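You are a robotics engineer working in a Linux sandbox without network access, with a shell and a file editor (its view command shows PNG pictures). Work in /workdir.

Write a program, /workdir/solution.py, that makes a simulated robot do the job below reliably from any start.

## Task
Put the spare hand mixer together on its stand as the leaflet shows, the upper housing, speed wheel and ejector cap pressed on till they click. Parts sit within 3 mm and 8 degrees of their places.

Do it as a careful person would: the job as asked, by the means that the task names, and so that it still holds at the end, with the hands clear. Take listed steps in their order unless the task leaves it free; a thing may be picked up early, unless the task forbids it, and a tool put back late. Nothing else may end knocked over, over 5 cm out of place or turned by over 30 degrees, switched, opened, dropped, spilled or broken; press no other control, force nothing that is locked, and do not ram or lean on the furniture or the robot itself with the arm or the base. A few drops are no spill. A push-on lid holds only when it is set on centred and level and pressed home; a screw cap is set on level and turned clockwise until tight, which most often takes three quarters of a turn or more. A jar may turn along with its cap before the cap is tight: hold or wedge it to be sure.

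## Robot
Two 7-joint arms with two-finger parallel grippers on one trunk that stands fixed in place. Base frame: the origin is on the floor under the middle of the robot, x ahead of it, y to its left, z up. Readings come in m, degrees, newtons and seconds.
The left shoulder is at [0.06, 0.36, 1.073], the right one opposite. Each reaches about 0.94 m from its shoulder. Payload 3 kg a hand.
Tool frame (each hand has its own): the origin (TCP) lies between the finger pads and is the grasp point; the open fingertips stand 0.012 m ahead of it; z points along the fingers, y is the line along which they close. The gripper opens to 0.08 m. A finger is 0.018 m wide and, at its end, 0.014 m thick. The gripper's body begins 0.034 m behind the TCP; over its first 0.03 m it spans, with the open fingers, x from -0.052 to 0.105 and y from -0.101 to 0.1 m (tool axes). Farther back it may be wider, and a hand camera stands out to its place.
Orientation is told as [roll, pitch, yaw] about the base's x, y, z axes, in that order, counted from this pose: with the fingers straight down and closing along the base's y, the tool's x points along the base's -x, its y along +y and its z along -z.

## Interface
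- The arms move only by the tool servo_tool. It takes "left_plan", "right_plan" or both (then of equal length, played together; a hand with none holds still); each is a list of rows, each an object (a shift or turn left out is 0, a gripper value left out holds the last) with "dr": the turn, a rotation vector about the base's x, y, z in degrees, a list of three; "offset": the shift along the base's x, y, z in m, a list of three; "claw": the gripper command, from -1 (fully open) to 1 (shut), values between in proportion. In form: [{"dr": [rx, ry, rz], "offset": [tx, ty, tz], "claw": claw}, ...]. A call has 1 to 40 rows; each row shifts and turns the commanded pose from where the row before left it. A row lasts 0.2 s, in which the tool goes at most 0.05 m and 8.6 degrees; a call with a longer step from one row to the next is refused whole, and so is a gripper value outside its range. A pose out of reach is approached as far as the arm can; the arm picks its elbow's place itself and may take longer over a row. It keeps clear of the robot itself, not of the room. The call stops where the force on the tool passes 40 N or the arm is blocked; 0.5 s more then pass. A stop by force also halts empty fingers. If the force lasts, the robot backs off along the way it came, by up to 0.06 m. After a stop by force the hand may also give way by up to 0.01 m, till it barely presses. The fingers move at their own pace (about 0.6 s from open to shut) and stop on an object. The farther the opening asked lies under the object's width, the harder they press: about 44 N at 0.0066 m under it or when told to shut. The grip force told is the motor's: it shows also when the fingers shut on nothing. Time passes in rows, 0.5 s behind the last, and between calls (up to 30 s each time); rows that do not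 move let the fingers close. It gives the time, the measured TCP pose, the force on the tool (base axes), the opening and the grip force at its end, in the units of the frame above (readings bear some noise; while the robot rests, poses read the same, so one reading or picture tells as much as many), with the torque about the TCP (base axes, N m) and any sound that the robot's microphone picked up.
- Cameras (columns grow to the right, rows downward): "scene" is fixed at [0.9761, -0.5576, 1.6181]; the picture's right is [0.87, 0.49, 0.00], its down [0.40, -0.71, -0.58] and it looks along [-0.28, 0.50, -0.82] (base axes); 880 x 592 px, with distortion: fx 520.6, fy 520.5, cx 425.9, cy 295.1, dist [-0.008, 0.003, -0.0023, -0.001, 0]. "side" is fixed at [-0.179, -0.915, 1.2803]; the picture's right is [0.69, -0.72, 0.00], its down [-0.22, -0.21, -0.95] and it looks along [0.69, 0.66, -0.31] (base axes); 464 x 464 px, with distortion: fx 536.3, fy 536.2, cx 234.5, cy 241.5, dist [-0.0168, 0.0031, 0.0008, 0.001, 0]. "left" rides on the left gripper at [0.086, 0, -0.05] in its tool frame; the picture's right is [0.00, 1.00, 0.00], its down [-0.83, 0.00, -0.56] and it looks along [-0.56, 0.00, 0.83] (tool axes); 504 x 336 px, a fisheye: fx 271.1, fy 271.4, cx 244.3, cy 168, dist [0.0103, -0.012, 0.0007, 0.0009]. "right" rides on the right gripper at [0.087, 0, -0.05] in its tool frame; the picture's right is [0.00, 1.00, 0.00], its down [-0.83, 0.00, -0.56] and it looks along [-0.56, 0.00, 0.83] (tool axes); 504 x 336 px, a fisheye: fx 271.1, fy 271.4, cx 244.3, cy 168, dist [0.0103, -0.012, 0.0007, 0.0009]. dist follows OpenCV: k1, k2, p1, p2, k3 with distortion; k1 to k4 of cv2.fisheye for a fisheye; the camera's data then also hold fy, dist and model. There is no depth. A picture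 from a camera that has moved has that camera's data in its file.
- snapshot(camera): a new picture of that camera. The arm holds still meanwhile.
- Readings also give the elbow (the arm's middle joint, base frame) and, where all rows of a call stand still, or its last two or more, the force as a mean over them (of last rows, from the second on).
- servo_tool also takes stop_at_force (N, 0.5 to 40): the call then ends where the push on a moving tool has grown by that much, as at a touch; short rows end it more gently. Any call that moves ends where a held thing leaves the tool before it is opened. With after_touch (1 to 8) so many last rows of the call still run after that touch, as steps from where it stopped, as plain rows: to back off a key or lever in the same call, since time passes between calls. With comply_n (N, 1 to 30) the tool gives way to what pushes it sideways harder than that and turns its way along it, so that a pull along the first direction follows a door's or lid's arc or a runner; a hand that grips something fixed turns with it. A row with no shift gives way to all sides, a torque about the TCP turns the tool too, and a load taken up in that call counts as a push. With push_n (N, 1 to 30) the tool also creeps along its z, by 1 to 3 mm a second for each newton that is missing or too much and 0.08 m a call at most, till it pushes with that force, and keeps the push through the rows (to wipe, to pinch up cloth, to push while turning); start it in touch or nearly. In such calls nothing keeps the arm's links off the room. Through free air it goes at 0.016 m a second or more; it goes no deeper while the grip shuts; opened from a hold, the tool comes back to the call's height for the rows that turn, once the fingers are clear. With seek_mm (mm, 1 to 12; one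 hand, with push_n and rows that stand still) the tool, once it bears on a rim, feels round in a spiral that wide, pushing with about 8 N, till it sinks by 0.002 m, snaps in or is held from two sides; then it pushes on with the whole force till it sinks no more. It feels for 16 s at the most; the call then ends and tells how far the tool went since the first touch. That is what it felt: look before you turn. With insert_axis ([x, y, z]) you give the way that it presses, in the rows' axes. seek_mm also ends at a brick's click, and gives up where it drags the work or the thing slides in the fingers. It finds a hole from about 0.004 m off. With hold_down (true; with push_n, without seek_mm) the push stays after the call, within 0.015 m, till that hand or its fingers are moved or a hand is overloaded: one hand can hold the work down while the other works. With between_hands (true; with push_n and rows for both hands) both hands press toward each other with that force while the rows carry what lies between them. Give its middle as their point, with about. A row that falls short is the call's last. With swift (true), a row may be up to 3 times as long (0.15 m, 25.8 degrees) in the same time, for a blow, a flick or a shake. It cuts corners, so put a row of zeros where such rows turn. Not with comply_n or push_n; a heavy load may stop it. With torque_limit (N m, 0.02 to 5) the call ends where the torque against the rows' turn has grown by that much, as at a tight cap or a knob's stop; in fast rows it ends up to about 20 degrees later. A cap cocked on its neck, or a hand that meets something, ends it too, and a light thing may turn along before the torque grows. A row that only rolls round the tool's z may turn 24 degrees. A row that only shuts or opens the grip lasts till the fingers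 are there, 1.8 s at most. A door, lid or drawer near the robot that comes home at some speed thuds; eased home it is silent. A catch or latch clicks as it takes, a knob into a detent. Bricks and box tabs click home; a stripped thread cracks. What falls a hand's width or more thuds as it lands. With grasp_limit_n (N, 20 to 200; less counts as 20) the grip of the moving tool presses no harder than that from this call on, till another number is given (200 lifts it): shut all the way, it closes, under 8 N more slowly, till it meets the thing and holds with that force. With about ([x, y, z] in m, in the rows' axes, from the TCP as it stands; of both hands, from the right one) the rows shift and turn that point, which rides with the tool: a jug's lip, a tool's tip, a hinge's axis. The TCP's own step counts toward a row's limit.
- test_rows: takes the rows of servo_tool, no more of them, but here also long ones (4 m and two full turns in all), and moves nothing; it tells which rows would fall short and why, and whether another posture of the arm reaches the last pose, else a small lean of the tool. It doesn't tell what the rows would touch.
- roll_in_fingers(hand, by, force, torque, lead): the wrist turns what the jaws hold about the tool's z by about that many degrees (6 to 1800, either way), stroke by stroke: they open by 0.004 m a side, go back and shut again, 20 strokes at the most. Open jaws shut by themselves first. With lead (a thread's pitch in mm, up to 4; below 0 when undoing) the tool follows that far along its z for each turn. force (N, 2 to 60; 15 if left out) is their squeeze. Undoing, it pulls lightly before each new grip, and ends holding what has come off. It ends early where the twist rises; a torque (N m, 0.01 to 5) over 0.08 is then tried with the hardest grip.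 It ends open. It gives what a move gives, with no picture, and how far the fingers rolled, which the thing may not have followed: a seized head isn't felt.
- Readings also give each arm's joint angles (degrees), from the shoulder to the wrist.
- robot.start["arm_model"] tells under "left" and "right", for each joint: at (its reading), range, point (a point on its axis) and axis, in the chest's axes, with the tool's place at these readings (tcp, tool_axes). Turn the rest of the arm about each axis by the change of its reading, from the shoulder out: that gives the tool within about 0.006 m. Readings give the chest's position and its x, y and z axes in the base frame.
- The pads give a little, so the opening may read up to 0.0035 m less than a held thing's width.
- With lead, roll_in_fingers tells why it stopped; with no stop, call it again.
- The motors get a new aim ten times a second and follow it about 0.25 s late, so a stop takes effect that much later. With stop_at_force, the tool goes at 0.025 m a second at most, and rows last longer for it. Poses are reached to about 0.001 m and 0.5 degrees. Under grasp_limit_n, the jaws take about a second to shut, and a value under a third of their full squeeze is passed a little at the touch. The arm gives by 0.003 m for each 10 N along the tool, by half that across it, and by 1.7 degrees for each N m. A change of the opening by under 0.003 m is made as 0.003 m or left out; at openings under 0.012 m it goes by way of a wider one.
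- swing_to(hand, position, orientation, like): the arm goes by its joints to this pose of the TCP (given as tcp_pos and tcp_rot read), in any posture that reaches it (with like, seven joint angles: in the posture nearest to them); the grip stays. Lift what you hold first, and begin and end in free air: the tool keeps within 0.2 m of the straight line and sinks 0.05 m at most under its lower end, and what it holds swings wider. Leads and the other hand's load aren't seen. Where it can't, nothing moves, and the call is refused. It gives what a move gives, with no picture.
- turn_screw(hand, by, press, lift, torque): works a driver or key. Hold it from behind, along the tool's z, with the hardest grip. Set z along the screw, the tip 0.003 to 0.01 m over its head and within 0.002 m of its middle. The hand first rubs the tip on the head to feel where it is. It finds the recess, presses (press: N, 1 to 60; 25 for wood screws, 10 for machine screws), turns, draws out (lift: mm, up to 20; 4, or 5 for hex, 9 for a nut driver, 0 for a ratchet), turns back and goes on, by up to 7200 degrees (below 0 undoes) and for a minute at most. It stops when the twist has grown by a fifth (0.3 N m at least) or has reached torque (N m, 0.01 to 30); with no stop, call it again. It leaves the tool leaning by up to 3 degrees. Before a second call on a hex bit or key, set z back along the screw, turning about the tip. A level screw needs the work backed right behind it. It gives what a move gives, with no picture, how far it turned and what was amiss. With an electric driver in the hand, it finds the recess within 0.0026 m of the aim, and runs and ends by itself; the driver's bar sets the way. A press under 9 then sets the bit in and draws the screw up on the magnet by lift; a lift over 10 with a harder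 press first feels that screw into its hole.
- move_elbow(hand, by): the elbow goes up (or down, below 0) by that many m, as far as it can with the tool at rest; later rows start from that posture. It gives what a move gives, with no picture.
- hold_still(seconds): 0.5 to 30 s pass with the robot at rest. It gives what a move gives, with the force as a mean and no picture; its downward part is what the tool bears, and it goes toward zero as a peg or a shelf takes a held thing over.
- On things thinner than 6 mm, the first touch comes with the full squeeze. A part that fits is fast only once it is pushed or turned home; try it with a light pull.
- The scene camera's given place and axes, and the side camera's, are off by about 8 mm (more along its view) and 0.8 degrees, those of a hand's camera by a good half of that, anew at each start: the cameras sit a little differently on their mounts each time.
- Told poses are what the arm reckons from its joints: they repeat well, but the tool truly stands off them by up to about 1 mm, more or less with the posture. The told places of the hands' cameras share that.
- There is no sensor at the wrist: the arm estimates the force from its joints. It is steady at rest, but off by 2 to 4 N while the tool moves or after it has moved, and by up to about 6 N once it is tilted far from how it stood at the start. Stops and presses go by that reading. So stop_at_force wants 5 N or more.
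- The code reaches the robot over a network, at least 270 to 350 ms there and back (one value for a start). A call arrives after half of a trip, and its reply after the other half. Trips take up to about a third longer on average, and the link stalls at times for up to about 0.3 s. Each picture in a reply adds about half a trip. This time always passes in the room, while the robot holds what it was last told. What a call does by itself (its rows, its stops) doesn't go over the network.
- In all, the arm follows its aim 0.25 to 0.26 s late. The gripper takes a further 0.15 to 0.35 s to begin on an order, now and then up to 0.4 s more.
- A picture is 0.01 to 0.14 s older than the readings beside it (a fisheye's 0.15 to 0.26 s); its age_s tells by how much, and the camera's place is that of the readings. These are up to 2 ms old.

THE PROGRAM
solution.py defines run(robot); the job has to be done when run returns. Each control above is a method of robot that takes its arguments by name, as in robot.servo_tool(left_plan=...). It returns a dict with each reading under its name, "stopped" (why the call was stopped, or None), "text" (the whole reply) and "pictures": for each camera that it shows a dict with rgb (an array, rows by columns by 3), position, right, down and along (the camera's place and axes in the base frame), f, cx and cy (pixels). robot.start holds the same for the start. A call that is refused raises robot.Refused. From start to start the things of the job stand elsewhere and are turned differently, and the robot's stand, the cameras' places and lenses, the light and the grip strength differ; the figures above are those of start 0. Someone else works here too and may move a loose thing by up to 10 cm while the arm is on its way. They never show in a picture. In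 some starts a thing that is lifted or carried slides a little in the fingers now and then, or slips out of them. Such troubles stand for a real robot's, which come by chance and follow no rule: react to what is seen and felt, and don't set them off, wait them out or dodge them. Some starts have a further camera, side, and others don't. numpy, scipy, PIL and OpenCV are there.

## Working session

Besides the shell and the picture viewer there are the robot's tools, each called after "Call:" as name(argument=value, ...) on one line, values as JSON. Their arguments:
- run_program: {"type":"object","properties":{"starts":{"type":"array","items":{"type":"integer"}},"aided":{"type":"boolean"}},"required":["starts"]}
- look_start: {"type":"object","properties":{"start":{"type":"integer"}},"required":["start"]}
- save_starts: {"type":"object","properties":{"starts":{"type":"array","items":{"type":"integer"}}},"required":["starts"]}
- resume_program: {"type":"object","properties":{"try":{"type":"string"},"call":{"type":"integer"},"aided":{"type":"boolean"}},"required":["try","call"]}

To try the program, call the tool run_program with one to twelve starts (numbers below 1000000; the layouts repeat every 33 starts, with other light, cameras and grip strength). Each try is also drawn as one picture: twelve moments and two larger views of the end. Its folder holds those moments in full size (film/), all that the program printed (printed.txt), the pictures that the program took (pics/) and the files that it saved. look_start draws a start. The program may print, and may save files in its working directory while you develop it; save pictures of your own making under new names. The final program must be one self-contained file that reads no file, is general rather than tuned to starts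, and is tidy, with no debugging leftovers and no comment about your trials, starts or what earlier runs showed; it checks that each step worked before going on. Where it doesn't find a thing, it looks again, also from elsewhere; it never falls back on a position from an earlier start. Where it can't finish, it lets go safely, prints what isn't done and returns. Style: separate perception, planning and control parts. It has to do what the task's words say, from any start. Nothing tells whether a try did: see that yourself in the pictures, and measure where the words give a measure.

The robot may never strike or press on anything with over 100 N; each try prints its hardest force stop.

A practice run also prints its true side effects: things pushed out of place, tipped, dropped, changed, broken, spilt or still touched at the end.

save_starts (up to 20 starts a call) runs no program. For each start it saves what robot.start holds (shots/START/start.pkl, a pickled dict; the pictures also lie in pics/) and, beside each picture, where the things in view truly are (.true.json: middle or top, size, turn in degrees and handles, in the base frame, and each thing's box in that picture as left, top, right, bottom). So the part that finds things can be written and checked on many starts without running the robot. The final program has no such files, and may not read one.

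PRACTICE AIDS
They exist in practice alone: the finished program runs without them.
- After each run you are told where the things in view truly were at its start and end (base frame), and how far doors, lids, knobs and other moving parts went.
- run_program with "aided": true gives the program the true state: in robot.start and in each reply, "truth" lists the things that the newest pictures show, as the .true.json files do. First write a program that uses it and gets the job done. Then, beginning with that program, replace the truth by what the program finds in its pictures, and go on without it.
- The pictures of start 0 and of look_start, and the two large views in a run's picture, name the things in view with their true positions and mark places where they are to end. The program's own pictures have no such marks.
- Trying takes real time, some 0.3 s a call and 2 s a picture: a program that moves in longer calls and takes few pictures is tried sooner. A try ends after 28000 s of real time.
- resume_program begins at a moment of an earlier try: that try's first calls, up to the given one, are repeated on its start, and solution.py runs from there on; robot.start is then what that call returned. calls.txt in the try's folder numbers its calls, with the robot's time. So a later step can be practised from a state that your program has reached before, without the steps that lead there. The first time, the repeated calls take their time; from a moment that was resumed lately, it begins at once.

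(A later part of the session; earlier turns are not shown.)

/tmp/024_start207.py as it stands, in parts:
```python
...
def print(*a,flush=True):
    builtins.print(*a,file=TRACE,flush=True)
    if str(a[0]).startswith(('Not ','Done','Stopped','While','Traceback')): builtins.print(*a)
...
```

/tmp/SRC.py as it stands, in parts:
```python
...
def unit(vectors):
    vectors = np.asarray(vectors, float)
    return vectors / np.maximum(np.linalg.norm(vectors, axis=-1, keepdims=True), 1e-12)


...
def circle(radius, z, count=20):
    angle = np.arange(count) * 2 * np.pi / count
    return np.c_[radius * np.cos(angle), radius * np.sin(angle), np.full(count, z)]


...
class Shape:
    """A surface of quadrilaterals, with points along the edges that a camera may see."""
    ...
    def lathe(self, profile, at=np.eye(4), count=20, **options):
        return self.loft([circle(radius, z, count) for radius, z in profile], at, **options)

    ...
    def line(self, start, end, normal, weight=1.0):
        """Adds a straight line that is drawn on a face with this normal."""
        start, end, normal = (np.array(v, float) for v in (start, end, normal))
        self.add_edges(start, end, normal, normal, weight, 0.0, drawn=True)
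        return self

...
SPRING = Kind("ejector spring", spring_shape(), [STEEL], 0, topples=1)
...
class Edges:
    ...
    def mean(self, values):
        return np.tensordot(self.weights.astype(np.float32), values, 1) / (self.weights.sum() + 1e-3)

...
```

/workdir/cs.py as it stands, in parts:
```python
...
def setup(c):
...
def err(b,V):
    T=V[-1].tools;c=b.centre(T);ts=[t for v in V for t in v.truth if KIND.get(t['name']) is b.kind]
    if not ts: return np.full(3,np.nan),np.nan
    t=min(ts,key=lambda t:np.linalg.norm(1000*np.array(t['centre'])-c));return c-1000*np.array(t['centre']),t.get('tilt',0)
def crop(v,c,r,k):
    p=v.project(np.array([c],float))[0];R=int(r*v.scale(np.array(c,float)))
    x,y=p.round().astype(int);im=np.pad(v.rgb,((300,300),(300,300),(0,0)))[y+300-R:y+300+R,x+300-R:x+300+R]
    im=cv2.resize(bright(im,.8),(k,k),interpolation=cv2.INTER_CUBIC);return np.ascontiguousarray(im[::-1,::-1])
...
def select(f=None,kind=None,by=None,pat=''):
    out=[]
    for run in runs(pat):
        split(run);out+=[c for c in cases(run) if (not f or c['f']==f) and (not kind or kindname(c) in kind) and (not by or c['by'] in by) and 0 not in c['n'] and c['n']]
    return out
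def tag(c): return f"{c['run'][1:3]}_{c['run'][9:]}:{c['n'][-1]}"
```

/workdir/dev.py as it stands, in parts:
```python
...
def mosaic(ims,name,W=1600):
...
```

```bash
cd /workdir; cat src/j_job.py; cat exp/tail.py exp/cases.py
```

```text
class Job:
    """Takes the steps of the leaflet in turn, and checks each."""

    ROUNDS = 9      # how often a part may be taken up for one step
    PROBES = 14

    def __init__(self, robot):
        self.link, self.bench = Link(robot), Bench()
        self.arms = {hand: Arm(self.link, hand, self.bench) for hand in ("left", "right")}
        self.left, self.right = self.arms.values()
        self.seated = {}        # the part of each step that is done

    def other(self, arm):
        return self.right if arm is self.left else self.left

    def steps_left(self):
        return [step for step in STEPS if step not in self.seated]

    def strategy(self, step):
        return Strategy(self.bench, {hand: arm.planner for hand, arm in self.arms.items()}, step)

    # ---- Looking ----

    def survey(self):
        """Finds everything on the table, and the cameras' true places on the hands."""
        bench, start = self.bench, self.link.robot.start
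        first = [View(start["pictures"][hand], arm.camera, self.link.tools, arm.opening) for hand, arm in self.arms.items()]
        for view in first:
            view.learn_table()
            value = find_mount(view)
            trace("mount", value)  # DEV
        views = {}
        for arm, places in ((self.left, [(600, 180, 220, 0, 0), (700, 220, 210, 0, 12)]),
                            (self.right, [(600, -380, 200, 0, 5), (560, -120, 220, 0, 12), (600, -230, 220, 0, 0)])):
            views[arm] = []
            for x, y, height, yaw, tilt in places:
                arm.travel(pointing(x, y, bench.level + height, yaw, tilt), opening=10)
                views[arm].append(arm.look())
            if arm is self.left:
                arm.park()
        anchors = [bench.discover(views[self.right][1:], STAND), bench.discover(views[self.left], BOARD)]
        if None in anchors:
            raise Failure("the stand or the drying board is not to be seen")
        bench.calibrate(first + views[self.left] + views[self.right], anchors)
        trace("level", bench.level, [arm.camera.pose[:3, 3] for arm in self.arms.values()])  # DEV
        bench.discover(views[self.right], LEAFLET)
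        trace("leaflet", bench.dbg)  # DEV
        for kind in sorted((step.kind for step in STEPS), key=lambda kind: -kind.shape.radius):
            near = anchors[1].centre() if kind in BOARD_WARE else anchors[0].centre() - [100, 100, 0]
            if not bench.discover(views[self.left if kind in (LOWER, *BOARD_WARE) else self.right], kind):
                trace("NOT FOUND", kind.name, bench.dbg)  # DEV
                if not bench.discover(self.look_round(near, 220, 2), kind):
                    bench.missing.append(Body(kind, shift(*near)))

    def look_round(self, target, far, count=3):
        """Pictures of a place from several sides, with the hand that is nearer to it."""
        arm, views = self.left if target[1] > 40 else self.right, []
        self.other(arm).park()
        for _ in range(count):
            tool = arm.planner.viewpoint(target, far, [view.tools[arm.hand] for view in views])
            if tool is not None:
                arm.travel(tool, 10)
                views.append(arm.look())
        return views

    def suspects(self, part, seats):
        """The spots at which a missing part may be: where it was, then what shows farther and farther off."""
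        last = part.centre()
        for seat in seats:
            if np.linalg.norm((seat - part.pose)[:2, 3]) < 30:
                yield apply(seat, part.kind.shape.middle)
        if self.bench.bears(part):
            yield last
        places = product(np.linspace(*WORK_AREA[:, 0], 5)[1::2], np.linspace(*WORK_AREA[:, 1], 9)[1::2])
        for place in [last[:2], *sorted(map(np.array, places), key=lambda place: np.linalg.norm(place - last[:2]))]:
            views = self.look_round(np.r_[place, self.bench.level], 280)
            if len(views) > 1:
                spots = self.bench.traces(views, part.kind, place, 200)
                trace("traces", place, np.array(spots[:4]))  # DEV
                yield from spots[:3]

    def search(self, part):
        """Finds a missing part, however it lies; if it sits in its place, its step is done."""
        kind, bench, tried = part.kind, self.bench, []
        steps = [step for step in self.steps_left() if step.kind is kind and bench.all(step.parent)]
        seats = [bench.goal(step) for step in steps]
        for spot in self.suspects(part, seats):
            if any(np.linalg.norm(spot - other) < 0.4 * kind.shape.radius for other in tried):
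                continue
            tried.append(spot)
            views = self.look_round(spot, 150 + min(1.2 * kind.shape.radius, 120))
            near = [pose for pose in (part.pose, *seats)
                    if np.linalg.norm(apply(pose, kind.shape.middle) - spot) < kind.shape.radius]
            body = views and bench.retrieve(views, kind, spot, near)
            trace("retrieve", spot, bench.dbg, body)  # DEV
            if body:
                bench.missing.remove(part)
                for step in steps:
                    parent = bench.all(step.parent)[0]
                    if distance(body.pose, bench.goal(step)) < 10 and (self.link.clicked or not step.clicks):
                        fit([(view, parent) for view in views], [parent.believe(SETTLED)], bench.bodies, (3, 2))
                        if step.holds(inverse(parent.placed()) @ body.pose):
                            self.note_seated(step, body)
                return
        raise Failure(f"the {kind.name} is not to be found")

    def inspect(self, step):
        """Looks at the mixer, corrects the pose of the step's parent, and tells whether all is still in place."""
        parent, target = self.bench.all(step.parent)[0], self.bench.goal(step)[:3, 3]
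        for view in self.look_round(target, 170, 1):
            self.bench.refit(view, parent, SETTLED)
            trace("parent", self.bench.dbg, parent)  # DEV
            for done, part in list(self.seated.items()):
                if done.kind is not LOWER and not done.clicks and Edges(view, part, self.bench.bodies).in_sight > 0.3:
                    self.confirm(view, done, 0.22)
        return not self.bench.missing

    def confirm(self, view, step, sure):
        """Checks a seated part in a picture; if it does not show in its place, it counts as missing."""
        part = self.seated[step]
        value = self.bench.refit(view, part, SEATED)
        trace("  confirm", step.kind.name, value, difference(part.pose, step.seat), part)  # DEV
        if value > sure and step.holds(part.pose):
            part.pose = part.resting_pose()
        else:
            del self.seated[step]
            self.bench.lose(part)

    def note_seated(self, step, part):
        parent = self.bench.all(step.parent)[0]
        part.pose, part.carrier = inverse(parent.placed()) @ part.placed(), parent
        self.seated[step] = part.stand_at(step.seat[2, 3])
        self.link.clicked = False

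    # ---- Handling ----

    def fetch(self, step):
        """Goes to a loose part, looks at it closely, and takes it."""
        strategy = self.strategy(step)
        parts = self.bench.loose(step.kind)
        in_the_way = [part for part in parts if np.linalg.norm((part.placed() - self.bench.goal(step))[:2, 3]) < 60]
        options = [(part, *strategy.taking(part)) for part in in_the_way or parts]
        part, hand, choice = min(options, key=lambda option: option[2].cost - 50 * option[0].strayed)
        arm = self.arms[hand]
        try:
            for _ in range(3):
                if choice.cost == np.inf:
                    raise Setback(f"no hand can take the {step.kind.name} where it is")
                trace("plan", hand, choice.cost, choice.grasp[1:], choice.tool[:3, 2], choice.grasp.pose[:3, 2:].T)  # DEV
                self.other(arm).park()
                arm.travel(choice.tool @ shift(z=-Planner.HOVER), choice.grasp.approach_opening)
                believed = part.pose
                if not self.bench.refind(arm.look(), part):
                    trace("not there", self.bench.dbg, part)  # DEV
                    raise Setback(f"the {step.kind.name} is not where it was")
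                trace("pre", self.bench.dbg, part, difference(part.pose, believed))  # DEV
                far, angle = step.kind.offset(part.pose, believed)
                if far < 7 and angle < 14:
                    break
                hand, choice = strategy.taking(part)
                arm = self.arms[hand]
            else:
                raise Setback(f"the {step.kind.name} does not show clearly")
            arm.take(part, choice.grasp, part.pose @ inverse(believed) @ choice.tool)
        except Setback:
            self.bench.lose(part)
            raise
        if step.kind is not BEATER or part.strayed:
            spread = TUMBLED if arm.grasp.use == TO_FREE else SNATCHED if lean(believed) > 3 else GRIPPED
            self.bench.refit_held(arm.look(), part, spread)
            trace("  taken", *self.bench.dbg, part)  # DEV
        arm.lift(45 if step.kind is BEATER else 25)
        return arm

    def put_down(self, arm, outlook=lambda ghost: 0.0):
        """Sets the held part down on a free spot of the table."""
        part, bench = arm.load, self.bench
        near = arm.pose[:3, 3] if part.kind is not BEATER else bench.all(STAND)[0].centre()
        choice = arm.planner.put_down(part, arm.grasp, near, outlook)
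        if choice.cost == np.inf:
            raise Failure(f"there is no room to put the {part.kind.name} down")
        goal = choice.tool @ part.pose
        trace("put down", choice.cost, choice.fall, goal[:3, 3], lean(goal), choice.tool[:3, 2])  # DEV
        self.other(arm).park()
        arm.travel(shift(z=30) @ choice.tool)
        bench.refit_held(arm.look(), part, SAGGED)
        trace("  in hand", *bench.dbg, part)  # DEV
        short = arm.feel(shift(z=-choice.fall - 6) @ choice.tool, expected=choice.fall + 9)
        trace("  touched", short - choice.fall - 6)  # DEV
        arm.follow([shift(z=0.5) @ arm.pose])
        arm.release()
        bench.lose(part)

    def hand_over(self, giver, step):
        """Holds the beater out for the other hand, which takes it by its stem."""
        taker, part, bench = self.other(giver), giver.load, self.bench
        giver.travel(shift(690, 40, bench.level + 170) @ turn(z=-86) @ inverse(part.pose))
        bench.refit_held(giver.look(), part, (1, 0.5, 3, 2, 2, 2))
        trace("  in hand", *bench.dbg, part)  # DEV
        seen = Body(part.kind, part.placed(self.link.tools))
        hand = hand_body(giver.pose, giver.grasp.release_opening)
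        bench.bodies.append(hand)
        try:
            choice = taker.planner.take(seen, GRASPS[part.kind], taker.planner.sequel(step))
            if choice.cost == np.inf:
                raise Setback("the other hand cannot take the beater")
            taker.travel(choice.tool @ shift(z=-110), 30)
        finally:
            bench.bodies.remove(hand)
        taker.settle(choice.tool @ shift(z=-Planner.HOVER), 15)
        believed = seen.pose
        bench.refit(taker.look(), seen, (2, 2, 2, 1, 1, 2))
        trace("  taker sees", bench.dbg, difference(seen.pose, believed), seen)  # DEV
        part.pose = inverse(giver.pose) @ seen.pose
        try:
            giver.check_load()
            taker.take(part, choice.grasp, seen.pose @ inverse(believed) @ choice.tool)
        except Setback:
            taker.back_away(70)
            raise
        giver.load = None
        giver.set_opening(giver.grasp.approach_opening)
        giver.back_away(70)
        giver.park()
        taker.check_load()
        return taker

    def seat(self, arm, step):
        """Brings the held part over its place, looks, and sets it in."""
        part, bench, parent = arm.load, self.bench, self.bench.all(step.parent)[0]
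        choice = arm.planner.leave(step, arm.planner.leavings(step, [arm.grasp]))
        if choice.cost == np.inf:
            raise Setback(f"the {part.kind.name} cannot be set in as it is held")
        spin = inverse(bench.goal(step)) @ choice.tool @ inverse(arm.grasp.pose)
        over = shift(z=step.entry + (40 if step.kind is UPPER else 15)) @ bench.goal(step) @ spin @ inverse(part.pose)
        if step.kind is BEATER:
            arm.travel(shift(z=15) @ over @ shift(z=-70))
            arm.settle(over, 20)
        else:
            arm.travel(over)
        view = arm.look()
        bench.refit_held(view, part, SWUNG if step.kind in (UPPER, BEATER) else SAGGED)
        trace("  in hand", *bench.dbg, part)  # DEV
        if step.kind not in (UPPER, BEATER):
            bench.refit(view, parent, SETTLED)
            trace("parent", bench.dbg, parent)  # DEV
        self.insert(arm, step, bench.goal(step) @ spin @ inverse(part.pose))
        arm.release()
        part.pose = bench.goal(step) @ spin
        self.note_seated(step, part)
        view = arm.look()
        if step.kind not in (UPPER, BEATER):
            bench.refit(view, parent, SETTLED)
        if step.clicks:
            bench.refit(view, part, SETTLED)
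            trace("  clicked", bench.dbg, part)  # DEV
        else:
            self.confirm(view, step, 0.3)

    def insert(self, arm, step, target):
        """Lowers the part by feel; where it stays high, it tries the likeliest spot beside. Catches are pressed home."""
        clear, deep = step.entry + 3, min(step.fall + 2, step.entry - 1.5) if step.fall else 3.5
        arm.settle(shift(z=arm.pose[2, 3] - target[2, 3]) @ target)
        if arm.feel(shift(z=clear) @ target, 3, 2) > 2:
            arm.lift(20)
            raise Setback(f"the {step.kind.name} meets something over its place")
        aside, probes, presses = np.zeros(2), [], 0
        while len(probes) < self.PROBES and presses < 3:
            arm.settle(shift(*aside, clear) @ target)
            height = arm.feel(shift(*aside, -2.5) @ target) - 2.5
            trace("down", aside, height, difference(arm.pose, target), arm.link.reading[arm.hand + "_contact_force"])  # DEV
            if height < deep and not step.clicks:
                arm.follow([shift(z=0.7) @ arm.pose])
                return
            if height < deep and not self.link.clicked:
                arm.press(28)
                presses += 1
                trace("pressed", self.link.clicked, difference(arm.pose, target))  # DEV
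            if step.clicks and self.link.clicked:
                return
            probes.append([*(arm.pose - target)[:2, 3] / 2 + aside / 2, height])
            arm.follow([shift(z=clear - height) @ arm.pose])
            aside = next_probe(probes)
        arm.lift(30)
        raise Setback(f"the {step.kind.name} does not go home")

    # ---- The whole job ----

    def advance(self, step):
        """One round for a step: from empty hands and known places, it takes the part and does with it what it can."""
        for arm in self.arms.values():
            arm.check_load()
            if arm.load:
                self.put_down(arm, self.strategy(step).outlook)
        while self.bench.missing:
            self.search(self.bench.missing[0])
        if step in self.seated or (step.kind is UPPER or step is STEPS[-2]) and not self.inspect(step):
            return
        arm = self.fetch(step)
        if arm.grasp.use == TO_PASS:
            arm = self.hand_over(arm, step)
        if arm.grasp.use == TO_SEAT:
            self.seat(arm, step)

    def assemble(self):
        self.survey()
        rounds = dict.fromkeys(STEPS, 0)
        while self.steps_left() or not self.inspect(STEPS[-1]):
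            step = self.steps_left()[0]
            trace("==", step.kind.name, self.link.reading["clock"])  # DEV
            rounds[step] += 1
            if rounds[step] > self.ROUNDS:
                raise Failure(f"the {step.kind.name} could not be put in place")
            try:
                self.advance(step)
            except Setback as setback:
                print(f"Setback: {setback}.")

    def clear_away(self):
        """Puts down what is still held, and takes both hands away."""
        for arm in sorted(self.arms.values(), key=lambda arm: arm.load is None):
            try:
                if arm.load:
                    self.put_down(arm)
                arm.park()
            except (Setback, Failure) as trouble:
                print(f"While clearing away: {trouble}.")


def run(robot):
    job = Job(robot)
    try:
        job.assemble()
    except (Setback, Failure) as trouble:
        print(f"Stopped: {trouble}.")
    finally:
        job.clear_away()
    left = [step.kind.name for step in job.steps_left()]
    print(f"Not done: {', '.join(left)}." if left else "Done: the mixer is assembled.")


# ---- development only ----
import pickle,builtins
TRACE=open('trace.txt','w')
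def print(*a,flush=True):
    builtins.print(*a,file=TRACE,flush=True)
    if str(a[0]).startswith(('Not ','Done','Stopped','While','Traceback')): builtins.print(*a)
np.set_printoptions(suppress=True,precision=1,linewidth=220)
KIND={'mixer stand':STAND,'drying board':BOARD,'lower mixer housing':LOWER,'upper mixer housing':UPPER,'mixer motor':MOTOR,'worm wheel':WHEEL,'brush holder':BRUSH,'speed switch':SWITCH,'ejector yoke':YOKE,'ejector spring':SPRING,'ejector cap':CAP,'speed wheel':DIAL,'spare beater':BEATER}
class Spy:
    now=None
    def __init__(s,robot):
        s.robot=robot;s.start=robot.start;s.Refused=robot.Refused;s.n=0;s.truth={};s.last=robot.start;s.f=open('log.pkl','wb');s.note('start',{},robot.start);Spy.now=s
    def note(s,name,k,r):
        pickle.dump((name,k,dict(r)),s.f);s.f.flush()
        new={}
        for t in r.get('truth') or []: new.setdefault(t['name'],[]).append(t)
        s.truth.update(new)
        if 'left_tcp_pos' in r: s.last=r
        if name!='start':
            t=r['text']
            if r.get('stopped') and 'as was asked' not in r['stopped']: print(f'    [{s.n}] STOP',r['stopped'][:160])
            for l in t.split('\n'):
                if l.startswith('heard') or 'out of reach' in l or 'short' in l: print(f'    [{s.n}]',l[:160])
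    job=None;plan=None
    def drop(s,k):
        if not OPT.get('drop') or not s.job: return
        if s.plan is None:
            s.rng=np.random.default_rng(int(abs(s.start['left_tcp_pos'][0])*1e5)+OPT.get('seed',0));s.calls={}
            s.plan={i:(0 if s.rng.random()<.2 else 1+(i>11)*int(s.rng.random()<.4)*4,s.rng.random()) for i in range(14) if (i in OPT['drop'] if isinstance(OPT['drop'],list) else s.rng.random()<OPT['drop'])}
        left=s.job.steps_left()
        for h,a in s.job.arms.items():
            rows=k.get(h+'_plan')
            if rows and a.load and left and len(k)==1 and any(any(r.get('offset',[0])) for r in rows):
                i=STEPS.index(left[0]);c=s.calls[i]=s.calls.get(i,-1)+1
                if i in s.plan and c>=s.plan[i][0]:
                    moving=[j for j,r in enumerate(rows) if any(r.get('offset',[0]))];j=moving[int(s.plan.pop(i)[1]*len(moving))]
                    rows=[dict(r) for r in rows[:min(j+3,40)]];rows[j]['claw']=1-min(80,a.opening+7)/40;k[h+'_plan']=rows
                    print('    TEST DROP',a.load.kind.name,'call',c,'row',j,'of',len(moving));return True
    def __getattr__(s,name):
        def call(**k):
            fake=s.drop(k) if name=='servo_tool' else None
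            r=getattr(s.robot,name)(**k);s.n+=1
            if fake: r=dict(r);r['stopped']='(test) the held thing left the tool'
            s.note(name,k,r);return r
        return call
def trace(*a):
    out=[];spy=Spy.now
    for x in a:
        if isinstance(x,Body):
            L=Link.__new__(Link);L.reading=spy.last;T=L.tools;c=x.centre(T);P=x.placed(T)
            ts=[t for n,l in spy.truth.items() if KIND.get(n) is x.kind for t in l]
            if ts:
                t=min(ts,key=lambda t:np.linalg.norm(1000*np.array(t['centre'])-c))
                out.append(f"err{(c-1000*np.array(t['centre']))} yaw{wrap(heading(P)-t['yaw'],x.kind.period) if x.kind.period else 0:.0f} lean{lean(P):.0f}/{t.get('tilt')}")
            else: out.append(f'at{c} yaw{heading(P):.0f} lean{lean(P):.0f}')
        elif isinstance(x,(float,np.floating)): out.append(f'{x:.2f}')
        elif isinstance(x,list) and x and isinstance(x[0],(float,np.floating)): out.append(str([round(float(v),2) for v in x]))
        else: out.append(str(x))
    print(f'[{spy.n}]',*out,flush=True)
_run=run
def restore(job,st):
    K={k.name:k for k in globals().values() if isinstance(k,Kind)}
    B=[Body(K[n],p) for n,p,*_ in st['bodies']]
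    for b,(n,p,c,h,*x) in zip(B,st['bodies']): b.carrier=B[c] if isinstance(c,int) else c;b.height=h;b.strayed=bool(x and x[0])
    job.bench.bodies[:]=B;job.bench.level=st['level'];job.seated={STEPS[j]:B[i] for j,i in (st['seated'].items() if 'seated' in st else enumerate(st['done']))}
    job.bench.missing=[Body(K[n],p) for n,p in st.get('missing',[])]
    for a,d in zip(job.arms.values(),st['arms']):
        a.camera.told,a.camera.pose,a.camera.table_tint=d['told'],d['pose'],d['tint'];a.load=None if d['load'] is None else B[d['load']];a.grasp=d['grasp'] and Grasp(*d['grasp'])
def run(robot):
    import os,re
    m=re.search(r'start(\d+)',os.getcwd());OPT.update(OPT.get('plans',{}).get(int(m[1]) if m else getattr(robot,'number',None),{}))
    if OPT.get('only'): OPT['skip']=[i for i in range(14) if i not in OPT['only']]
    Job.ROUNDS=OPT.get('rounds',Job.ROUNDS)
    if OPT.get('skip'):
        Job.steps_left=lambda job:[s for i,s in enumerate(STEPS) if s not in job.seated and i not in OPT['skip']]
    spy=Spy(robot);init=Job.__init__
    def hook(job,*a): init(job,*a);spy.job=job
    Job.__init__=hook
    if OPT.get('resume'):
        st=pickle.load(open(f'/workdir/states/{OPT["resume"]}.pkl','rb'));spy.start=st['start'];spy.last=st['reading']
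        def survey(job): restore(job,st);job.link.reading=st['reading']
        Job.survey=survey
    if OPT.get('until'):
        adv=Job.advance
        def advance(job,step):
            if STEPS.index(step)>=OPT['until']: raise Failure('test ends')
            adv(job,step)
        Job.advance=advance
    try: _run(spy)
    except Exception:
        import traceback;print(traceback.format_exc())
def hook_cases(out):
    def state(bench):
        B=[b for b in bench.bodies if b.kind.name!='hand']
        return B,dict(level=bench.level,bodies=[(b.kind.name,b.pose,B.index(b.carrier) if b.carrier in B else b.carrier,b.height,b.strayed) if b.carrier in B or not hasattr(b.carrier,'pose') else (b.kind.name,b.placed(),None,None,False) for b in B],missing=[(b.kind.name,b.pose) for b in bench.missing])
    look=Arm.look
    def looked(arm):
        v=look(arm);v.n=Spy.now.n;return v
    Arm.look=looked
    def wrap_(name):
        f=getattr(Bench,name)
        def g(bench,views,*a,**k):
            B,st=state(bench);V=views if isinstance(views,list) else [views]
            A=[('body',B.index(x)) if isinstance(x,Body) and x in B else ('loose',x.kind.name,x.pose) if isinstance(x,Body) else ('kind',x.name) if isinstance(x,Kind) else ('val',x) for x in a]
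            pickle.dump(dict(f=name,n=[getattr(v,'n',0) for v in V],cams=[(v.camera.told,v.camera.pose,v.camera.table_tint) for v in V],st=st,args=A,by=__import__('sys')._getframe(1).f_code.co_name),out);out.flush()
            return f(bench,views,*a,**k)
        setattr(Bench,name,g)
    for name in ('refind','refit','refit_held','retrieve','traces','discover'): wrap_(name)
```

```bash
cd /workdir; cat cs.py er.py u8.py u9.py oracle.py ev.py dev.py ed.py sb.sh; ls; ls runs | tail -40
```

```text
"""offline perception cases"""
from dev import *
import replay,os,functools
K={k.name:k for k in list(globals().values()) if isinstance(k,Kind)}
@functools.lru_cache(1)
def getlog(run): return replay.log(run)
def cases(run):
    f=open(f'runs/{run}/cases.pkl','rb');C=[]
    while True:
        try: c=pickle.load(f);c['run']=run;C.append(c)
        except Exception: return C
def runs(pat=''): return [r for r in sorted(os.listdir('runs')) if pat in r and os.path.exists(f'runs/{r}/cases.pkl')]
def kindname(c):
    a=c['args'][0];return c['st']['bodies'][a[1]][0] if a[0]=='body' else a[1]
def setup(c):
    st=c['st'];bench=Bench();bench.level=st['level']
    B=[Body(K[n],p) for n,p,*_ in st['bodies']]
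    for b,(n,p,ca,h,s) in zip(B,st['bodies']): b.carrier=B[ca] if isinstance(ca,int) else ca;b.height=h;b.strayed=s
    bench.bodies=B;bench.missing=[Body(K[n],p) for n,p in st['missing']];V=[]
    for n,(told,pose,tint) in zip(c['n'],c['cams']):
        h,r,rd=pickle.load(open(f"runs/{c['run']}/shots/{n}.pkl",'rb'))
        cam=Camera(r['pictures'][h],h);cam.told,cam.pose,cam.table_tint=told,pose,tint
        v=View(r['pictures'][h],cam,rd_tools(rd),1000*rd[h+'_gripper_width']);v.truth=r.get('truth') or [];v.rgb=r['pictures'][h]['rgb'];v.n=n;V.append(v)
    A=[B[a[1]] if a[0]=='body' else Body(K[a[1]],a[2]) if a[0]=='loose' else K[a[1]] if a[0]=='kind' else a[1] for a in c['args']]
    return bench,V,A
def err(b,V):
    T=V[-1].tools;c=b.centre(T);ts=[t for v in V for t in v.truth if KIND.get(t['name']) is b.kind]
    if not ts: return np.full(3,np.nan),np.nan
    t=min(ts,key=lambda t:np.linalg.norm(1000*np.array(t['centre'])-c));return c-1000*np.array(t['centre']),t.get('tilt',0)
def crop(v,c,r,k):
    p=v.project(np.array([c],float))[0];R=int(r*v.scale(np.array(c,float)))
    x,y=p.round().astype(int);im=np.pad(v.rgb,((300,300),(300,300),(0,0)))[y+300-R:y+300+R,x+300-R:x+300+R]
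    im=cv2.resize(bright(im,.8),(k,k),interpolation=cv2.INTER_CUBIC);return np.ascontiguousarray(im[::-1,::-1])
def split(run):
    if os.path.exists(f'runs/{run}/shots'): return
    os.makedirs(f'runs/{run}/shots');rd=None
    for n,(name,k,r) in enumerate(replay.log(run)):
        if 'left_tcp_pos' in r: rd={a:b for a,b in r.items() if a.startswith(('left_','right_'))}
        if name=='snapshot': pickle.dump((k['camera'],dict(pictures={k['camera']:r['pictures'][k['camera']]},truth=r.get('truth')),rd),open(f'runs/{run}/shots/{n}.pkl','wb'))
def select(f=None,kind=None,by=None,pat=''):
    out=[]
    for run in runs(pat):
        split(run);out+=[c for c in cases(run) if (not f or c['f']==f) and (not kind or kindname(c) in kind) and (not by or c['by'] in by) and 0 not in c['n'] and c['n']]
    return out
def tag(c): return f"{c['run'][1:3]}_{c['run'][9:]}:{c['n'][-1]}"
"""er.py [kinds] [tags]: retrieval against the truth"""
from cs import *
from multiprocessing import Pool
def right(b,V):
    e,t=err(b,V);l=lean(b.pose)
    if b.kind in(SPRING,BRUSH): l,t=min(l,180-l),min(t,180-t)
    return np.linalg.norm(e)<(6 if b.kind is not BEATER else 8) and abs(l-t)<12
def one(c):
    bench,V,(kind,spot,guesses)=setup(c);t0=time.time()
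    there=any(KIND.get(t['name']) is kind and np.linalg.norm(1000*np.array(t['centre'])-spot)<kind.shape.radius*1.2+8 and all(np.linalg.norm(1000*np.array(t['centre'])-b.centre())>8 for b in bench.all(kind)) for v in V for t in v.truth)
    value,b=bench.retrieve(V,kind,spot,guesses);ok=right(b,V)
    good=max([t[0] for t in bench.trials if right(t[1],V)],default=0);bad=max([(t[0],lean(t[1].pose)) for t in bench.trials if not right(t[1],V) and not kind.alike(t[1].pose,b.pose) or not ok],default=(0,0))
    pickle.dump([(t[0],t[1].pose,right(t[1],V)) for t in bench.trials],open(f'/tmp/trials_{tag(c)}.pkl','wb'))
    e,t=err(b,V)
    return kind.name,f"{tag(c)}{'' if ok else ' none' if not there else ' WRONG'} {good:.2f}/{bad[0]:.2f}"+('' if ok and good>bad[0]+.06 or not there else f'(lean {lean(b.pose):.0f}/{t} rival {bad[1]:.0f})'),time.time()-t0
if __name__=='__main__':
    kinds=sys.argv[1].split(',') if len(sys.argv)>1 and sys.argv[1] else None
    C=[c for c in select('retrieve',kinds) if not(c['run']=='025_start340' and c['n'][-1]>494) and(len(sys.argv)<3 or tag(c) in sys.argv[2].split(','))];R=Pool(2).map(one,C,1)
    for k in dict.fromkeys(r[0] for r in R): print(k,'%.0fs:'%np.mean([r[2] for r in R if r[0]==k]),' | '.join(r[1] for r in R if r[0]==k))
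from cs import *
C={tag(c):c for c in select('retrieve')};ims=[]
for k,want in [a.split('/') for a in sys.argv[1:]]:
    bench,V,(kind,spot,g)=setup(C[k]);T=sorted(pickle.load(open(f'/tmp/trials_{k}.pkl','rb')),key=worth,reverse=True)
    b=Body(kind,[t for t in T if t[2]==(want=='r')][0][1],spread=TUMBLED)
    U=[b,*(v.sway for v in V)];solve([aligned(v,b,bench.bodies,2)[1] for v in V],U);fit([(v,b) for v in V],U,bench.bodies)
    for v in V:
        o=overlay(v,[b],3 if kind.shape.radius>50 else 8,bench.bodies,pad=10);f=min(330/o.shape[0],330/o.shape[1]);ims.append(cv2.resize(o,None,fx=f,fy=f,interpolation=cv2.INTER_AREA));e=Edges(v,b,bench.bodies)
        print(k,'sight %.2f sup %.2f like %.2f'%(e.in_sight,e.support(),e.likeness()),v.sway.pose[:3,3].round(1),np.median(v.tints[v.covered([b])>0],axis=0))
mosaic(ims,'a',1500)
from cs import *
C={tag(c):c for c in select('retrieve')};O=pickle.load(open('states/oracle.pkl','rb'))
k='25_339:21';bench,V,(kind,spot,g)=setup(C[k]);P=O[k][1];print(spot,apply(P,kind.shape.middle),heading(P),bench.ground(spot+5*UP,6),len(g))
R=[]
for p in swivelled(kind,kind.ways_to_lie()[0],[spot],740):
    b=Body(kind,p,spread=TUMBLED);R.append((converge(V,b,bench.bodies,(30,30,2)),b))
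for s,b in sorted(R,key=worth)[::-1][:8]: d=difference(b.pose,P);print('%.2f'%s,d,'%.2f'%bench.trial(V,b)[0],difference(b.pose,P))
"""the true pose in each retrieve case, by fitting near the truth"""
from cs import *
from multiprocessing import Pool
def box_centre(kind,R): P=kind.shape.cloud@R[:3,:3].T;return (P.min(0)+P.max(0))/2
def one(c):
    bench,V,(kind,spot,guesses)=setup(c)
    ts=[t for v in V for t in v.truth if KIND.get(t['name']) is kind and np.linalg.norm(1000*np.array(t['centre'])-spot)<kind.shape.radius*1.2+8 and all(np.linalg.norm(1000*np.array(t['centre'])-b.centre())>8 for b in bench.all(kind))]
    if not ts: return tag(c),None
    t=ts[-1];tilt=t.get('tilt',0);C=1000*np.array(t['centre']);R=[]
    for d in range(0,360,15 if tilt else 360):
        for s in range(0,max(kind.period,1),15):
            P=turn(z=d)@turn(y=tilt)@turn(z=s) if tilt else turn(z=t['yaw'])
            if tilt and kind.period and min(abs(wrap(heading(P@q)-t['yaw'])) for q in kind.spins)>25 and abs(P[2,0])<.85: continue
            P[:3,3]=C-box_centre(kind,P);b=Body(kind,P,spread=(2,2,2,6,6,6));R.append((sum(aligned(v,b,bench.bodies,3)[0] for v in V),P))
            if not tilt: break
    out=[]
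    for _,P in sorted(R,key=lambda r:-r[0])[:14]:
        b=Body(kind,P,spread=(2,2,2,6,6,6));fit([(v,b) for v in V],[b],bench.bodies,(4,3,2,2))
        if abs(lean(b.pose)-tilt)<12: out.append((likeness(V,b,bench.bodies),b.pose))
    return tag(c),(*max(out,key=lambda r:r[0]),tilt) if out else None
if __name__=='__main__':
    O=pickle.load(open('states/oracle.pkl','rb')) if os.path.exists('states/oracle.pkl') else {}
    C=[c for c in select('retrieve') if tag(c) not in O]
    for c,(k,r) in zip(C,Pool(2).map(one,C,1)):
        O[k]=r;print(k,kindname(c),'-' if r is None else '%.2f tilt %d/%d'%(r[0],lean(r[1]),r[2]),end=' | ')
    pickle.dump(O,open('states/oracle.pkl','wb'))
"""ev.py FUNCTION [by] [kinds]: errors of single-view fits"""
from cs import *
from multiprocessing import Pool
def one(c):
    bench,V,A=setup(c);b=A[0];e0,_=err(b,V);bench.dbg=[0.]
    if c['f']=='refit_held':
        if hasattr(bench,'held_test'): bench.held_test(V[0],*A)
        else: bench.refit_held(V[0],*A)
    else: getattr(bench,c['f'])(V[0],*A)
    e,t=err(b,V);return kindname(c),tag(c),e0,e,max(bench.dbg) if c['f']=='refind' else bench.dbg[0],b.strayed
if __name__=='__main__':
    f=sys.argv[1];by=sys.argv[2].split(',') if len(sys.argv)>2 and sys.argv[2] else None;kinds=sys.argv[3].split(',') if len(sys.argv)>3 else None
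    C=select(f,kinds,by,'025');R=Pool(2).map(one,C)
    for k in dict.fromkeys(r[0] for r in R):
        r=[x for x in R if x[0]==k and np.isfinite(x[3][0]) and np.linalg.norm(x[2])<15]
        if not r: continue
        E=np.array([x[3] for x in r]);E0=np.array([x[2] for x in r]);v=np.array([x[4] for x in r]);v=v[v>0] if (v>0).any() else v
        print(f'{k:15s} n{len(r):3d} before',np.sqrt((E0**2).mean(0)).round(1),'after',np.sqrt((E**2).mean(0)).round(1),'mean',E.mean(0).round(1),'like %.2f/%.2f'%(v.min(),np.median(v)),*[f'{x[1]}{x[3].round(1)}' for x in r if np.linalg.norm(x[3])>3.2][:4])
"""development helpers"""
import glob,types,sys,pickle,json,cv2,time,numpy as np
from tools_v import *
np.set_printoptions(suppress=True,precision=2,linewidth=200)
def source(): return ''.join(open(f).read() for f in sorted(glob.glob('/workdir/src/*.py')))
open('/tmp/SRC.py','w').write(source())
exec(compile(source(),'/tmp/SRC.py','exec'),globals())
KIND={'mixer stand':STAND,'drying board':BOARD,'lower mixer housing':LOWER,'upper mixer housing':UPPER,'mixer motor':MOTOR,'worm wheel':WHEEL,'brush holder':BRUSH,'speed switch':SWITCH,'ejector yoke':YOKE,'ejector spring':SPRING,'ejector cap':CAP,'speed wheel':DIAL,'spare beater':BEATER,'leaflet':LEAFLET}
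def tpose(t): return shift(t['centre'][0]*1000,t['centre'][1]*1000,t['foot_top_z'][0]*1000)@turn(z=t['yaw'])@shift(3*(t['name']=='mixer motor'))
def tb(t): b=Body(KIND[t['name']],tpose(t));b.tilt=t.get('tilt',0);return b
def tbs(T): return [tb(t) for t in T or [] if t['name'] in KIND]
def rd_pose(r,h):
    T=shift(*np.array(r[h+'_tcp_pos'])*1000);T[:3,:3]=Rotation.from_euler('xyz',r[h+'_tcp_rot'],degrees=True).as_matrix()@np.diag([-1,1,-1]);return T
def rd_tools(r): return {h:rd_pose(r,h) for h in('left','right')}
def start_view(s,h):
    S=load(s) if isinstance(s,int) else s;p=S['pictures'][h]
    if h in('scene','side'): return View(p,Camera(p),rd_tools(S))
    v=View(p,Camera(p,h,rd_pose(S,h)),rd_tools(S),80);v.learn_table();find_mount(v);return v
def run_views(run,s):
    C={h:start_view(s,h).camera for h in('left','right','scene')};V=[]
    for p in pics(run):
        h=p['cam'];v=View(p,C[h],rd_tools(p['read']),p['read'].get(h+'_gripper_width',0)*1000);v.truth=tbs(p['truth']);v.tag=p.get('tag');V.append(v)
    return V
def overlay(v,bodies,k=3,others=(),pad=12,flip=True):
    im=up(bright(v.smooth,0.8),k).copy();allp=[]
    for b in bodies:
        e=Edges(v,b,list(others)+list(bodies)).match(2);allp.append(e.pixels)
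        for p,f,t in zip(e.pixels,e.found,e.trust):
            c=(0,255,0) if abs(f)<0.7 and t>.3 else (255,0,0) if t>.3 else (0,0,255)
            cv2.circle(im,tuple(np.round(((p+.5)*k-.5)*4).astype(int)),3 if k<2.5 else 4,c,-1,cv2.LINE_AA,2)
    a=np.concatenate(allp) if allp else []
    if len(a) and pad is not None:
        lo=np.maximum(a.min(0)-pad,0)*k;hi=(a.max(0)+pad)*k
        im=im[int(lo[1]):int(hi[1]),int(lo[0]):int(hi[0])]
    return np.ascontiguousarray(im[::-1,::-1]) if flip and v.camera.carrier else im
def mosaic(ims,name,W=1600):
    rows=[[]];w=0
    for i in ims:
        if i.shape[1]>W: i=cv2.resize(i,None,fx=W/i.shape[1]-1e-3,fy=W/i.shape[1]-1e-3,interpolation=cv2.INTER_AREA)
        if w+i.shape[1]>W: rows.append([]);w=0
        rows[-1].append(i);w+=i.shape[1]
    out=[]
    for r in rows:
        if not r: continue
        h=max(i.shape[0] for i in r);a=np.zeros((h,W,3),np.uint8);x=0
        for i in r: a[:i.shape[0],x:x+i.shape[1]]=i;x+=i.shape[1]
        out.append(a)
    save(name,np.vstack(out))
def perr(b,T):
    c=[t for t in T if t.kind is b.kind]
    if not c: return np.full(3,np.nan)
    t=min(c,key=lambda t:distance(t.pose,b.pose));d=difference(b.pose,t.pose);return np.r_[d[:2],wrap(heading(b.pose)-heading(t.pose),b.kind.period) if b.kind.period else 0]
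def restore(job,st):
    K={k.name:k for k in globals().values() if isinstance(k,Kind)}
    B=[Body(K[n],p) for n,p,*_ in st['bodies']]
    for b,(n,p,c,h,*x) in zip(B,st['bodies']): b.carrier=B[c] if isinstance(c,int) else c;b.height=h;b.strayed=bool(x and x[0])
    job.bench.bodies[:]=B;job.bench.level=st['level'];job.seated={STEPS[j]:B[i] for j,i in (st['seated'].items() if 'seated' in st else enumerate(st['done']))}
    job.bench.missing=[Body(K[n],p) for n,p in st.get('missing',[])]
    for a,d in zip(job.arms.values(),st['arms']):
        a.camera.told,a.camera.pose,a.camera.table_tint=d['told'],d['pose'],d['tint'];a.load=None if d['load'] is None else B[d['load']];a.grasp=d['grasp'] and Grasp(*d['grasp'])
def trace(*a): pass
def state_job(name):
    import replay
    st=pickle.load(open(f'/workdir/states/{name}.pkl','rb'));run,n=name.rsplit('_',1);L=replay.log(run)
    job=Job(types.SimpleNamespace(start=st['start']));restore(job,st)
    job.link.reading=[r for _,_,r in L[:int(n)+1] if 'left_tcp_pos' in r][-1];job.L=L
    return job
def log_view(job,n):
    name,k,r=job.L[n];h=k['camera'];rd=[r for _,_,r in job.L[:n+1] if 'left_tcp_pos' in r][-1]
    arm=job.left if h=='left' else job.right
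    v=View(r['pictures'][h],arm.camera,rd_tools(rd),1000*rd[h+'_gripper_width']);v.truth=r.get('truth');return v
def sub(f,a,b):
    f='/workdir/src/'+f if '/' not in f else f
    s=open(f).read();assert s.count(a)==1,(f,s.count(a),a);open(f,'w').write(s.replace(a,b))
#!/bin/bash
# brief: setbacks etc. of runs
for d in "$@"; do echo "--- $d"; grep -h "Setback\|STOP\|NOT FOUND\|retrieve\|put down\|TEST\|thud\|Trace\|Error\|not there" runs/$d/trace.txt | cut -c1-170; awk '/==/{if(n>2)printf "%s:%d ",k,n; n=0;k=$3$4} / down \[/{n++} END{print ""}' runs/$d/trace.txt; done
__pycache__
cal.py
cap.py
chain.py
cs.py
dev.py
ed.py
er.py
ev.py
exp
kin.py
m9.pkl
mk
mkcases.py
mount15l.pkl
mount15r.pkl
mounts.pkl
old
oracle.py
p1.py
p2.py
pics
q1.py
r1.py
r2.py
replay.py
runs
s1.py
sb.sh
shots
solution.py
src
start0
states
t1.py
t2.py
t3.py
t4.py
t5.py
t6.py
t7.py
t8.py
t9.py
tools_v.py
trace.txt
u1.py
u2.py
u3.py
u4.py
u5.py
u6.py
u7.py
u8.py
u9.py
view
xlib.py
016_start25
016_start3
016_start5
016_start7
016_start9
017_start0
018_start0
019_start0
020_start2
020_start5
021_start2
021_start5
022_start102
022_start105
022_start107
022_start112
022_start122
022_start123
023_start123
024_start200
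024_start201
024_start202
024_start203
024_start204
024_start205
024_start206
024_start207
024_start208
025_start330
025_start331
025_start334
025_start337
025_start339
025_start340
025_start341
025_start342
025_start344
025_start345
025_start346
025_start347
```

```bash
cd /workdir; export OMP_NUM_THREADS=1 OPENBLAS_NUM_THREADS=1; cat > v1.py <<'E'
from cs import *
C=select(None,['ejector spring'],None,'025');ims=[];seen=set()
for c in C:
    key=(c['f'],c['by'])
    if c['f'] in('discover','traces'): continue
    n=sum(k==key for k,_ in seen)
    if n>=4: continue
    seen.add((key,tag(c)))
    bench,V,A=setup(c);v=V[0]
    t=[t for t in v.truth if t['name']=='ejector spring']
    if not t: continue
    im=crop(v,1000*np.array(t[0]['centre']),16,240);cv2.putText(im,c['f']+' '+c['by'],(2,12),0,.45,(255,255,0));ims.append(im)
mosaic(ims,'a',1440)
E
python v1.py
```

```text
(no output)
```

View /workdir/view/a.png

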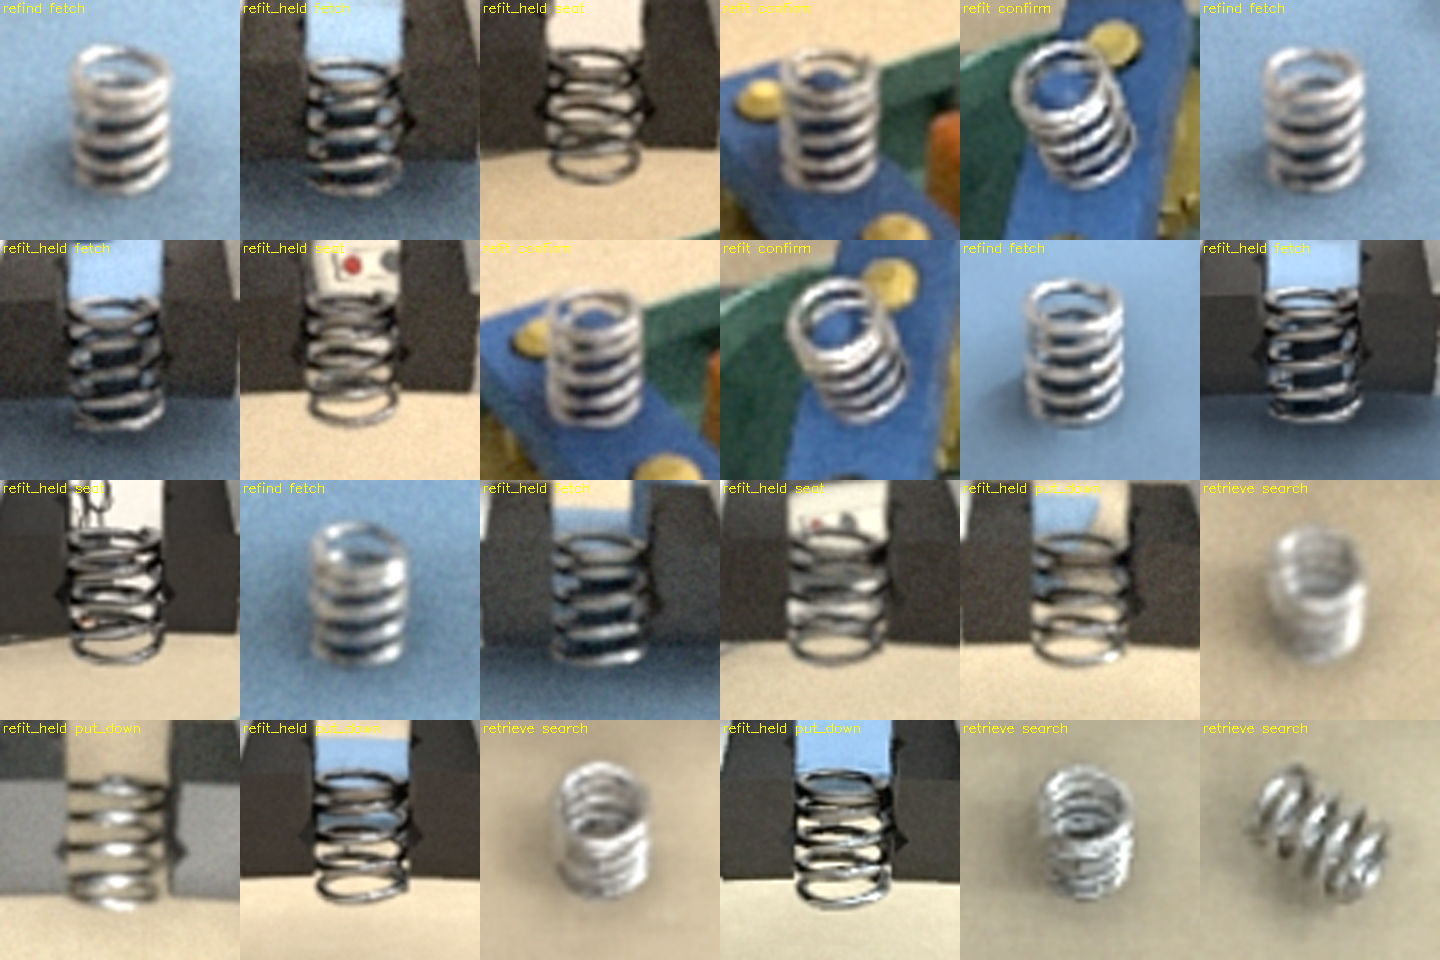

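```bash
cd /workdir; export OMP_NUM_THREADS=1 OPENBLAS_NUM_THREADS=1; cat > v2.py <<'E'
from cs import *
from multiprocessing import Pool
def torus(shape,z,w=1.0,R=5.7,r=.8):
    shape.lathe([(R+r*np.cos(a),z+r*np.sin(a)) for a in np.radians(np.arange(-90,271,45))],caps=(False,False),crease=0,rim=w)
    return shape
def rings(shape,zs,w):
    for z in zs:
        ring=circle(6.4,z,20)
        for s,e in zip(ring,np.roll(ring,-1,axis=0)): shape.line(s,e,unit((s+e)*[1,1,0]),weight=w)
    return shape
def plain(): return Shape(0.7).lathe([(6.3,0),(6.5,.8),(6.5,15),(6.3,15.8)],crease=0)
def tube(): return Shape(0.7).lathe([(5.7,0),(6.3,.25),(6.5,.8),(6.5,15),(6.3,15.55),(5.7,15.8),(5.1,15.55),(4.9,15),(4.9,.8),(5.1,.25),(5.7,0)],caps=(False,False),crease=0)
def mixed(w=1.,ws=1.):
    s=Shape(0.7);torus(s,.8,w);torus(s,15,w)
    n=len(s.quads);q=s.quads;s.lathe([(6.4,1.2),(6.4,14.6)],caps=(False,False),crease=0,rim=ws);return s
def seethrough(ws=1.):
    s=Shape(0.7);torus(s,.8);torus(s,15);q=s.quads;s.lathe([(6.4,1.2),(6.4,14.6)],caps=(False,False),crease=0,rim=ws);s.quads=q;return s
M=dict(old=spring_shape,plain=plain,tube=tube,mixed=mixed,see=seethrough,tube_r=lambda:rings(tube(),(1.55,14.25),1),mixed_r=lambda:rings(mixed(),(3.5,5.1,7.1,8.7,10.7,12.3),.15))
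def one(a):
    m,c=a;SPRING.shape=S[m]
    bench,V,A=setup(c);b=A[0];e0,_=err(b,V);bench.dbg=[0.]
    getattr(bench,c['f'])(V[0],*A)
    e,t=err(b,V);return tag(c),e0,e,max(bench.dbg) if c['f']=='refind' else bench.dbg[0]
S={m:f() for m,f in M.items()}
if __name__=='__main__':
  P=Pool(2)
  for f,by in (('refind','fetch'),('refit_held','seat'),('refit','confirm')):
    C=[c for c in select(f,['ejector spring'],[by])]
    for m in M:
        r=[x for x in P.map(one,[(m,c) for c in C]) if np.isfinite(x[2][0]) and np.linalg.norm(x[1])<(3.5 if f!='refind' else 9)]
        E=np.array([x[2] for x in r]);E0=np.array([x[1] for x in r]);v=np.array([x[3] for x in r])
        print(f'{f:10s} {m:8s} n{len(r):3d} before',np.sqrt((E0**2).mean(0)).round(1),'after',np.sqrt((E**2).mean(0)).round(1),'mean',E.mean(0).round(1),'like %.2f/%.2f'%(v.min(),np.median(v)),'max %.1f'%np.linalg.norm(E,axis=1).max())
E
time python v2.py
```

```text
refind     old      n 29 before [1.1 1.6 1.5] after [1.7 1.6 1.5] mean [-0.1 -0.3  0.2] like 0.43/0.55 max 8.4
refind     plain    n 29 before [1.1 1.6 1.5] after [1.5 1.3 1.5] mean [ 0.3 -0.2  0.2] like 0.42/0.53 max 8.5
refind     tube     n 29 before [1.1 1.6 1.5] after [1.5 2.1 1.5] mean [ 0.3 -0.5  0.2] like 0.40/0.59 max 8.7
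refind     mixed    n 29 before [1.1 1.6 1.5] after [1.4 1.3 1.5] mean [ 0.5 -0.6  0.2] like 0.41/0.63 max 7.7
refind     see      n 29 before [1.1 1.6 1.5] after [1.6 2.2 1.5] mean [ 0.3 -0.9  0.2] like 0.38/0.60 max 12.8
refind     tube_r   n 29 before [1.1 1.6 1.5] after [1.5 1.6 1.5] mean [ 0.4 -0.4  0.2] like 0.45/0.56 max 7.7
refind     mixed_r  n 29 before [1.1 1.6 1.5] after [1.4 1.3 1.5] mean [ 0.5 -0.5  0.2] like 0.41/0.61 max 7.7
refit_held old      n 10 before [1.7 0.9 0.8] after [1.8 0.9 0.9] mean [-0.1  0.1 -0.4] like 0.40/0.54 max 3.3
refit_held plain    n 10 before [1.7 0.9 0.8] after [1.8 0.9 0.9] mean [-0.1  0.1 -0.3] like 0.43/0.56 max 3.4
refit_held tube     n 10 before [1.7 0.9 0.8] after [1.7 0.9 0.8] mean [-0.1  0.1 -0.4] like 0.51/0.68 max 3.0
refit_held mixed    n 10 before [1.7 0.9 0.8] after [1.7 0.9 1.1] mean [-0.1  0.1 -0.2] like 0.49/0.64 max 3.0
refit_held see      n 10 before [1.7 0.9 0.8] after [1.7 0.8 0.7] mean [-0.1  0.  -0.3] like 0.50/0.63 max 3.0
refit_held tube_r   n 10 before [1.7 0.9 0.8] after [1.7 0.9 1.1] mean [-0.1  0.1 -0.2] like 0.45/0.57 max 3.1
refit_held mixed_r  n 10 before [1.7 0.9 0.8] after [1.7 0.8 0.8] mean [-0.1  0.  -0.4] like 0.48/0.60 max 3.0
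refit      old      n 23 before [1.5 0.8 0.8] after [1.5 0.9 1. ] mean [ 1.   0.4 -1. ] like 0.52/0.68 max 3.3
refit      plain    n 23 before [1.5 0.8 0.8] after [1.6 0.9 1.1] mean [ 0.9  0.4 -1. ] like 0.51/0.75 max 4.0
refit      tube     n 23 before [1.5 0.8 0.8] after [1.7 0.9 0.9] mean [ 1.2  0.3 -0.9] like 0.60/0.80 max 3.1
refit      mixed    n 23 before [1.5 0.8 0.8] after [1.6 0.9 0.8] mean [ 1.1  0.3 -0.8] like 0.57/0.75 max 3.3
refit      see      n 23 before [1.5 0.8 0.8] after [1.6 0.9 0.8] mean [ 1.   0.4 -0.8] like 0.55/0.69 max 3.5
refit      tube_r   n 23 before [1.5 0.8 0.8] after [1.5 0.8 1. ] mean [ 0.9  0.4 -0.9] like 0.52/0.75 max 3.6
refit      mixed_r  n 23 before [1.5 0.8 0.8] after [1.6 0.8 0.8] mean [ 1.1  0.3 -0.7] like 0.56/0.73 max 3.3
real	0m31.380s
user	0m52.953s
sys	0m5.454s
```

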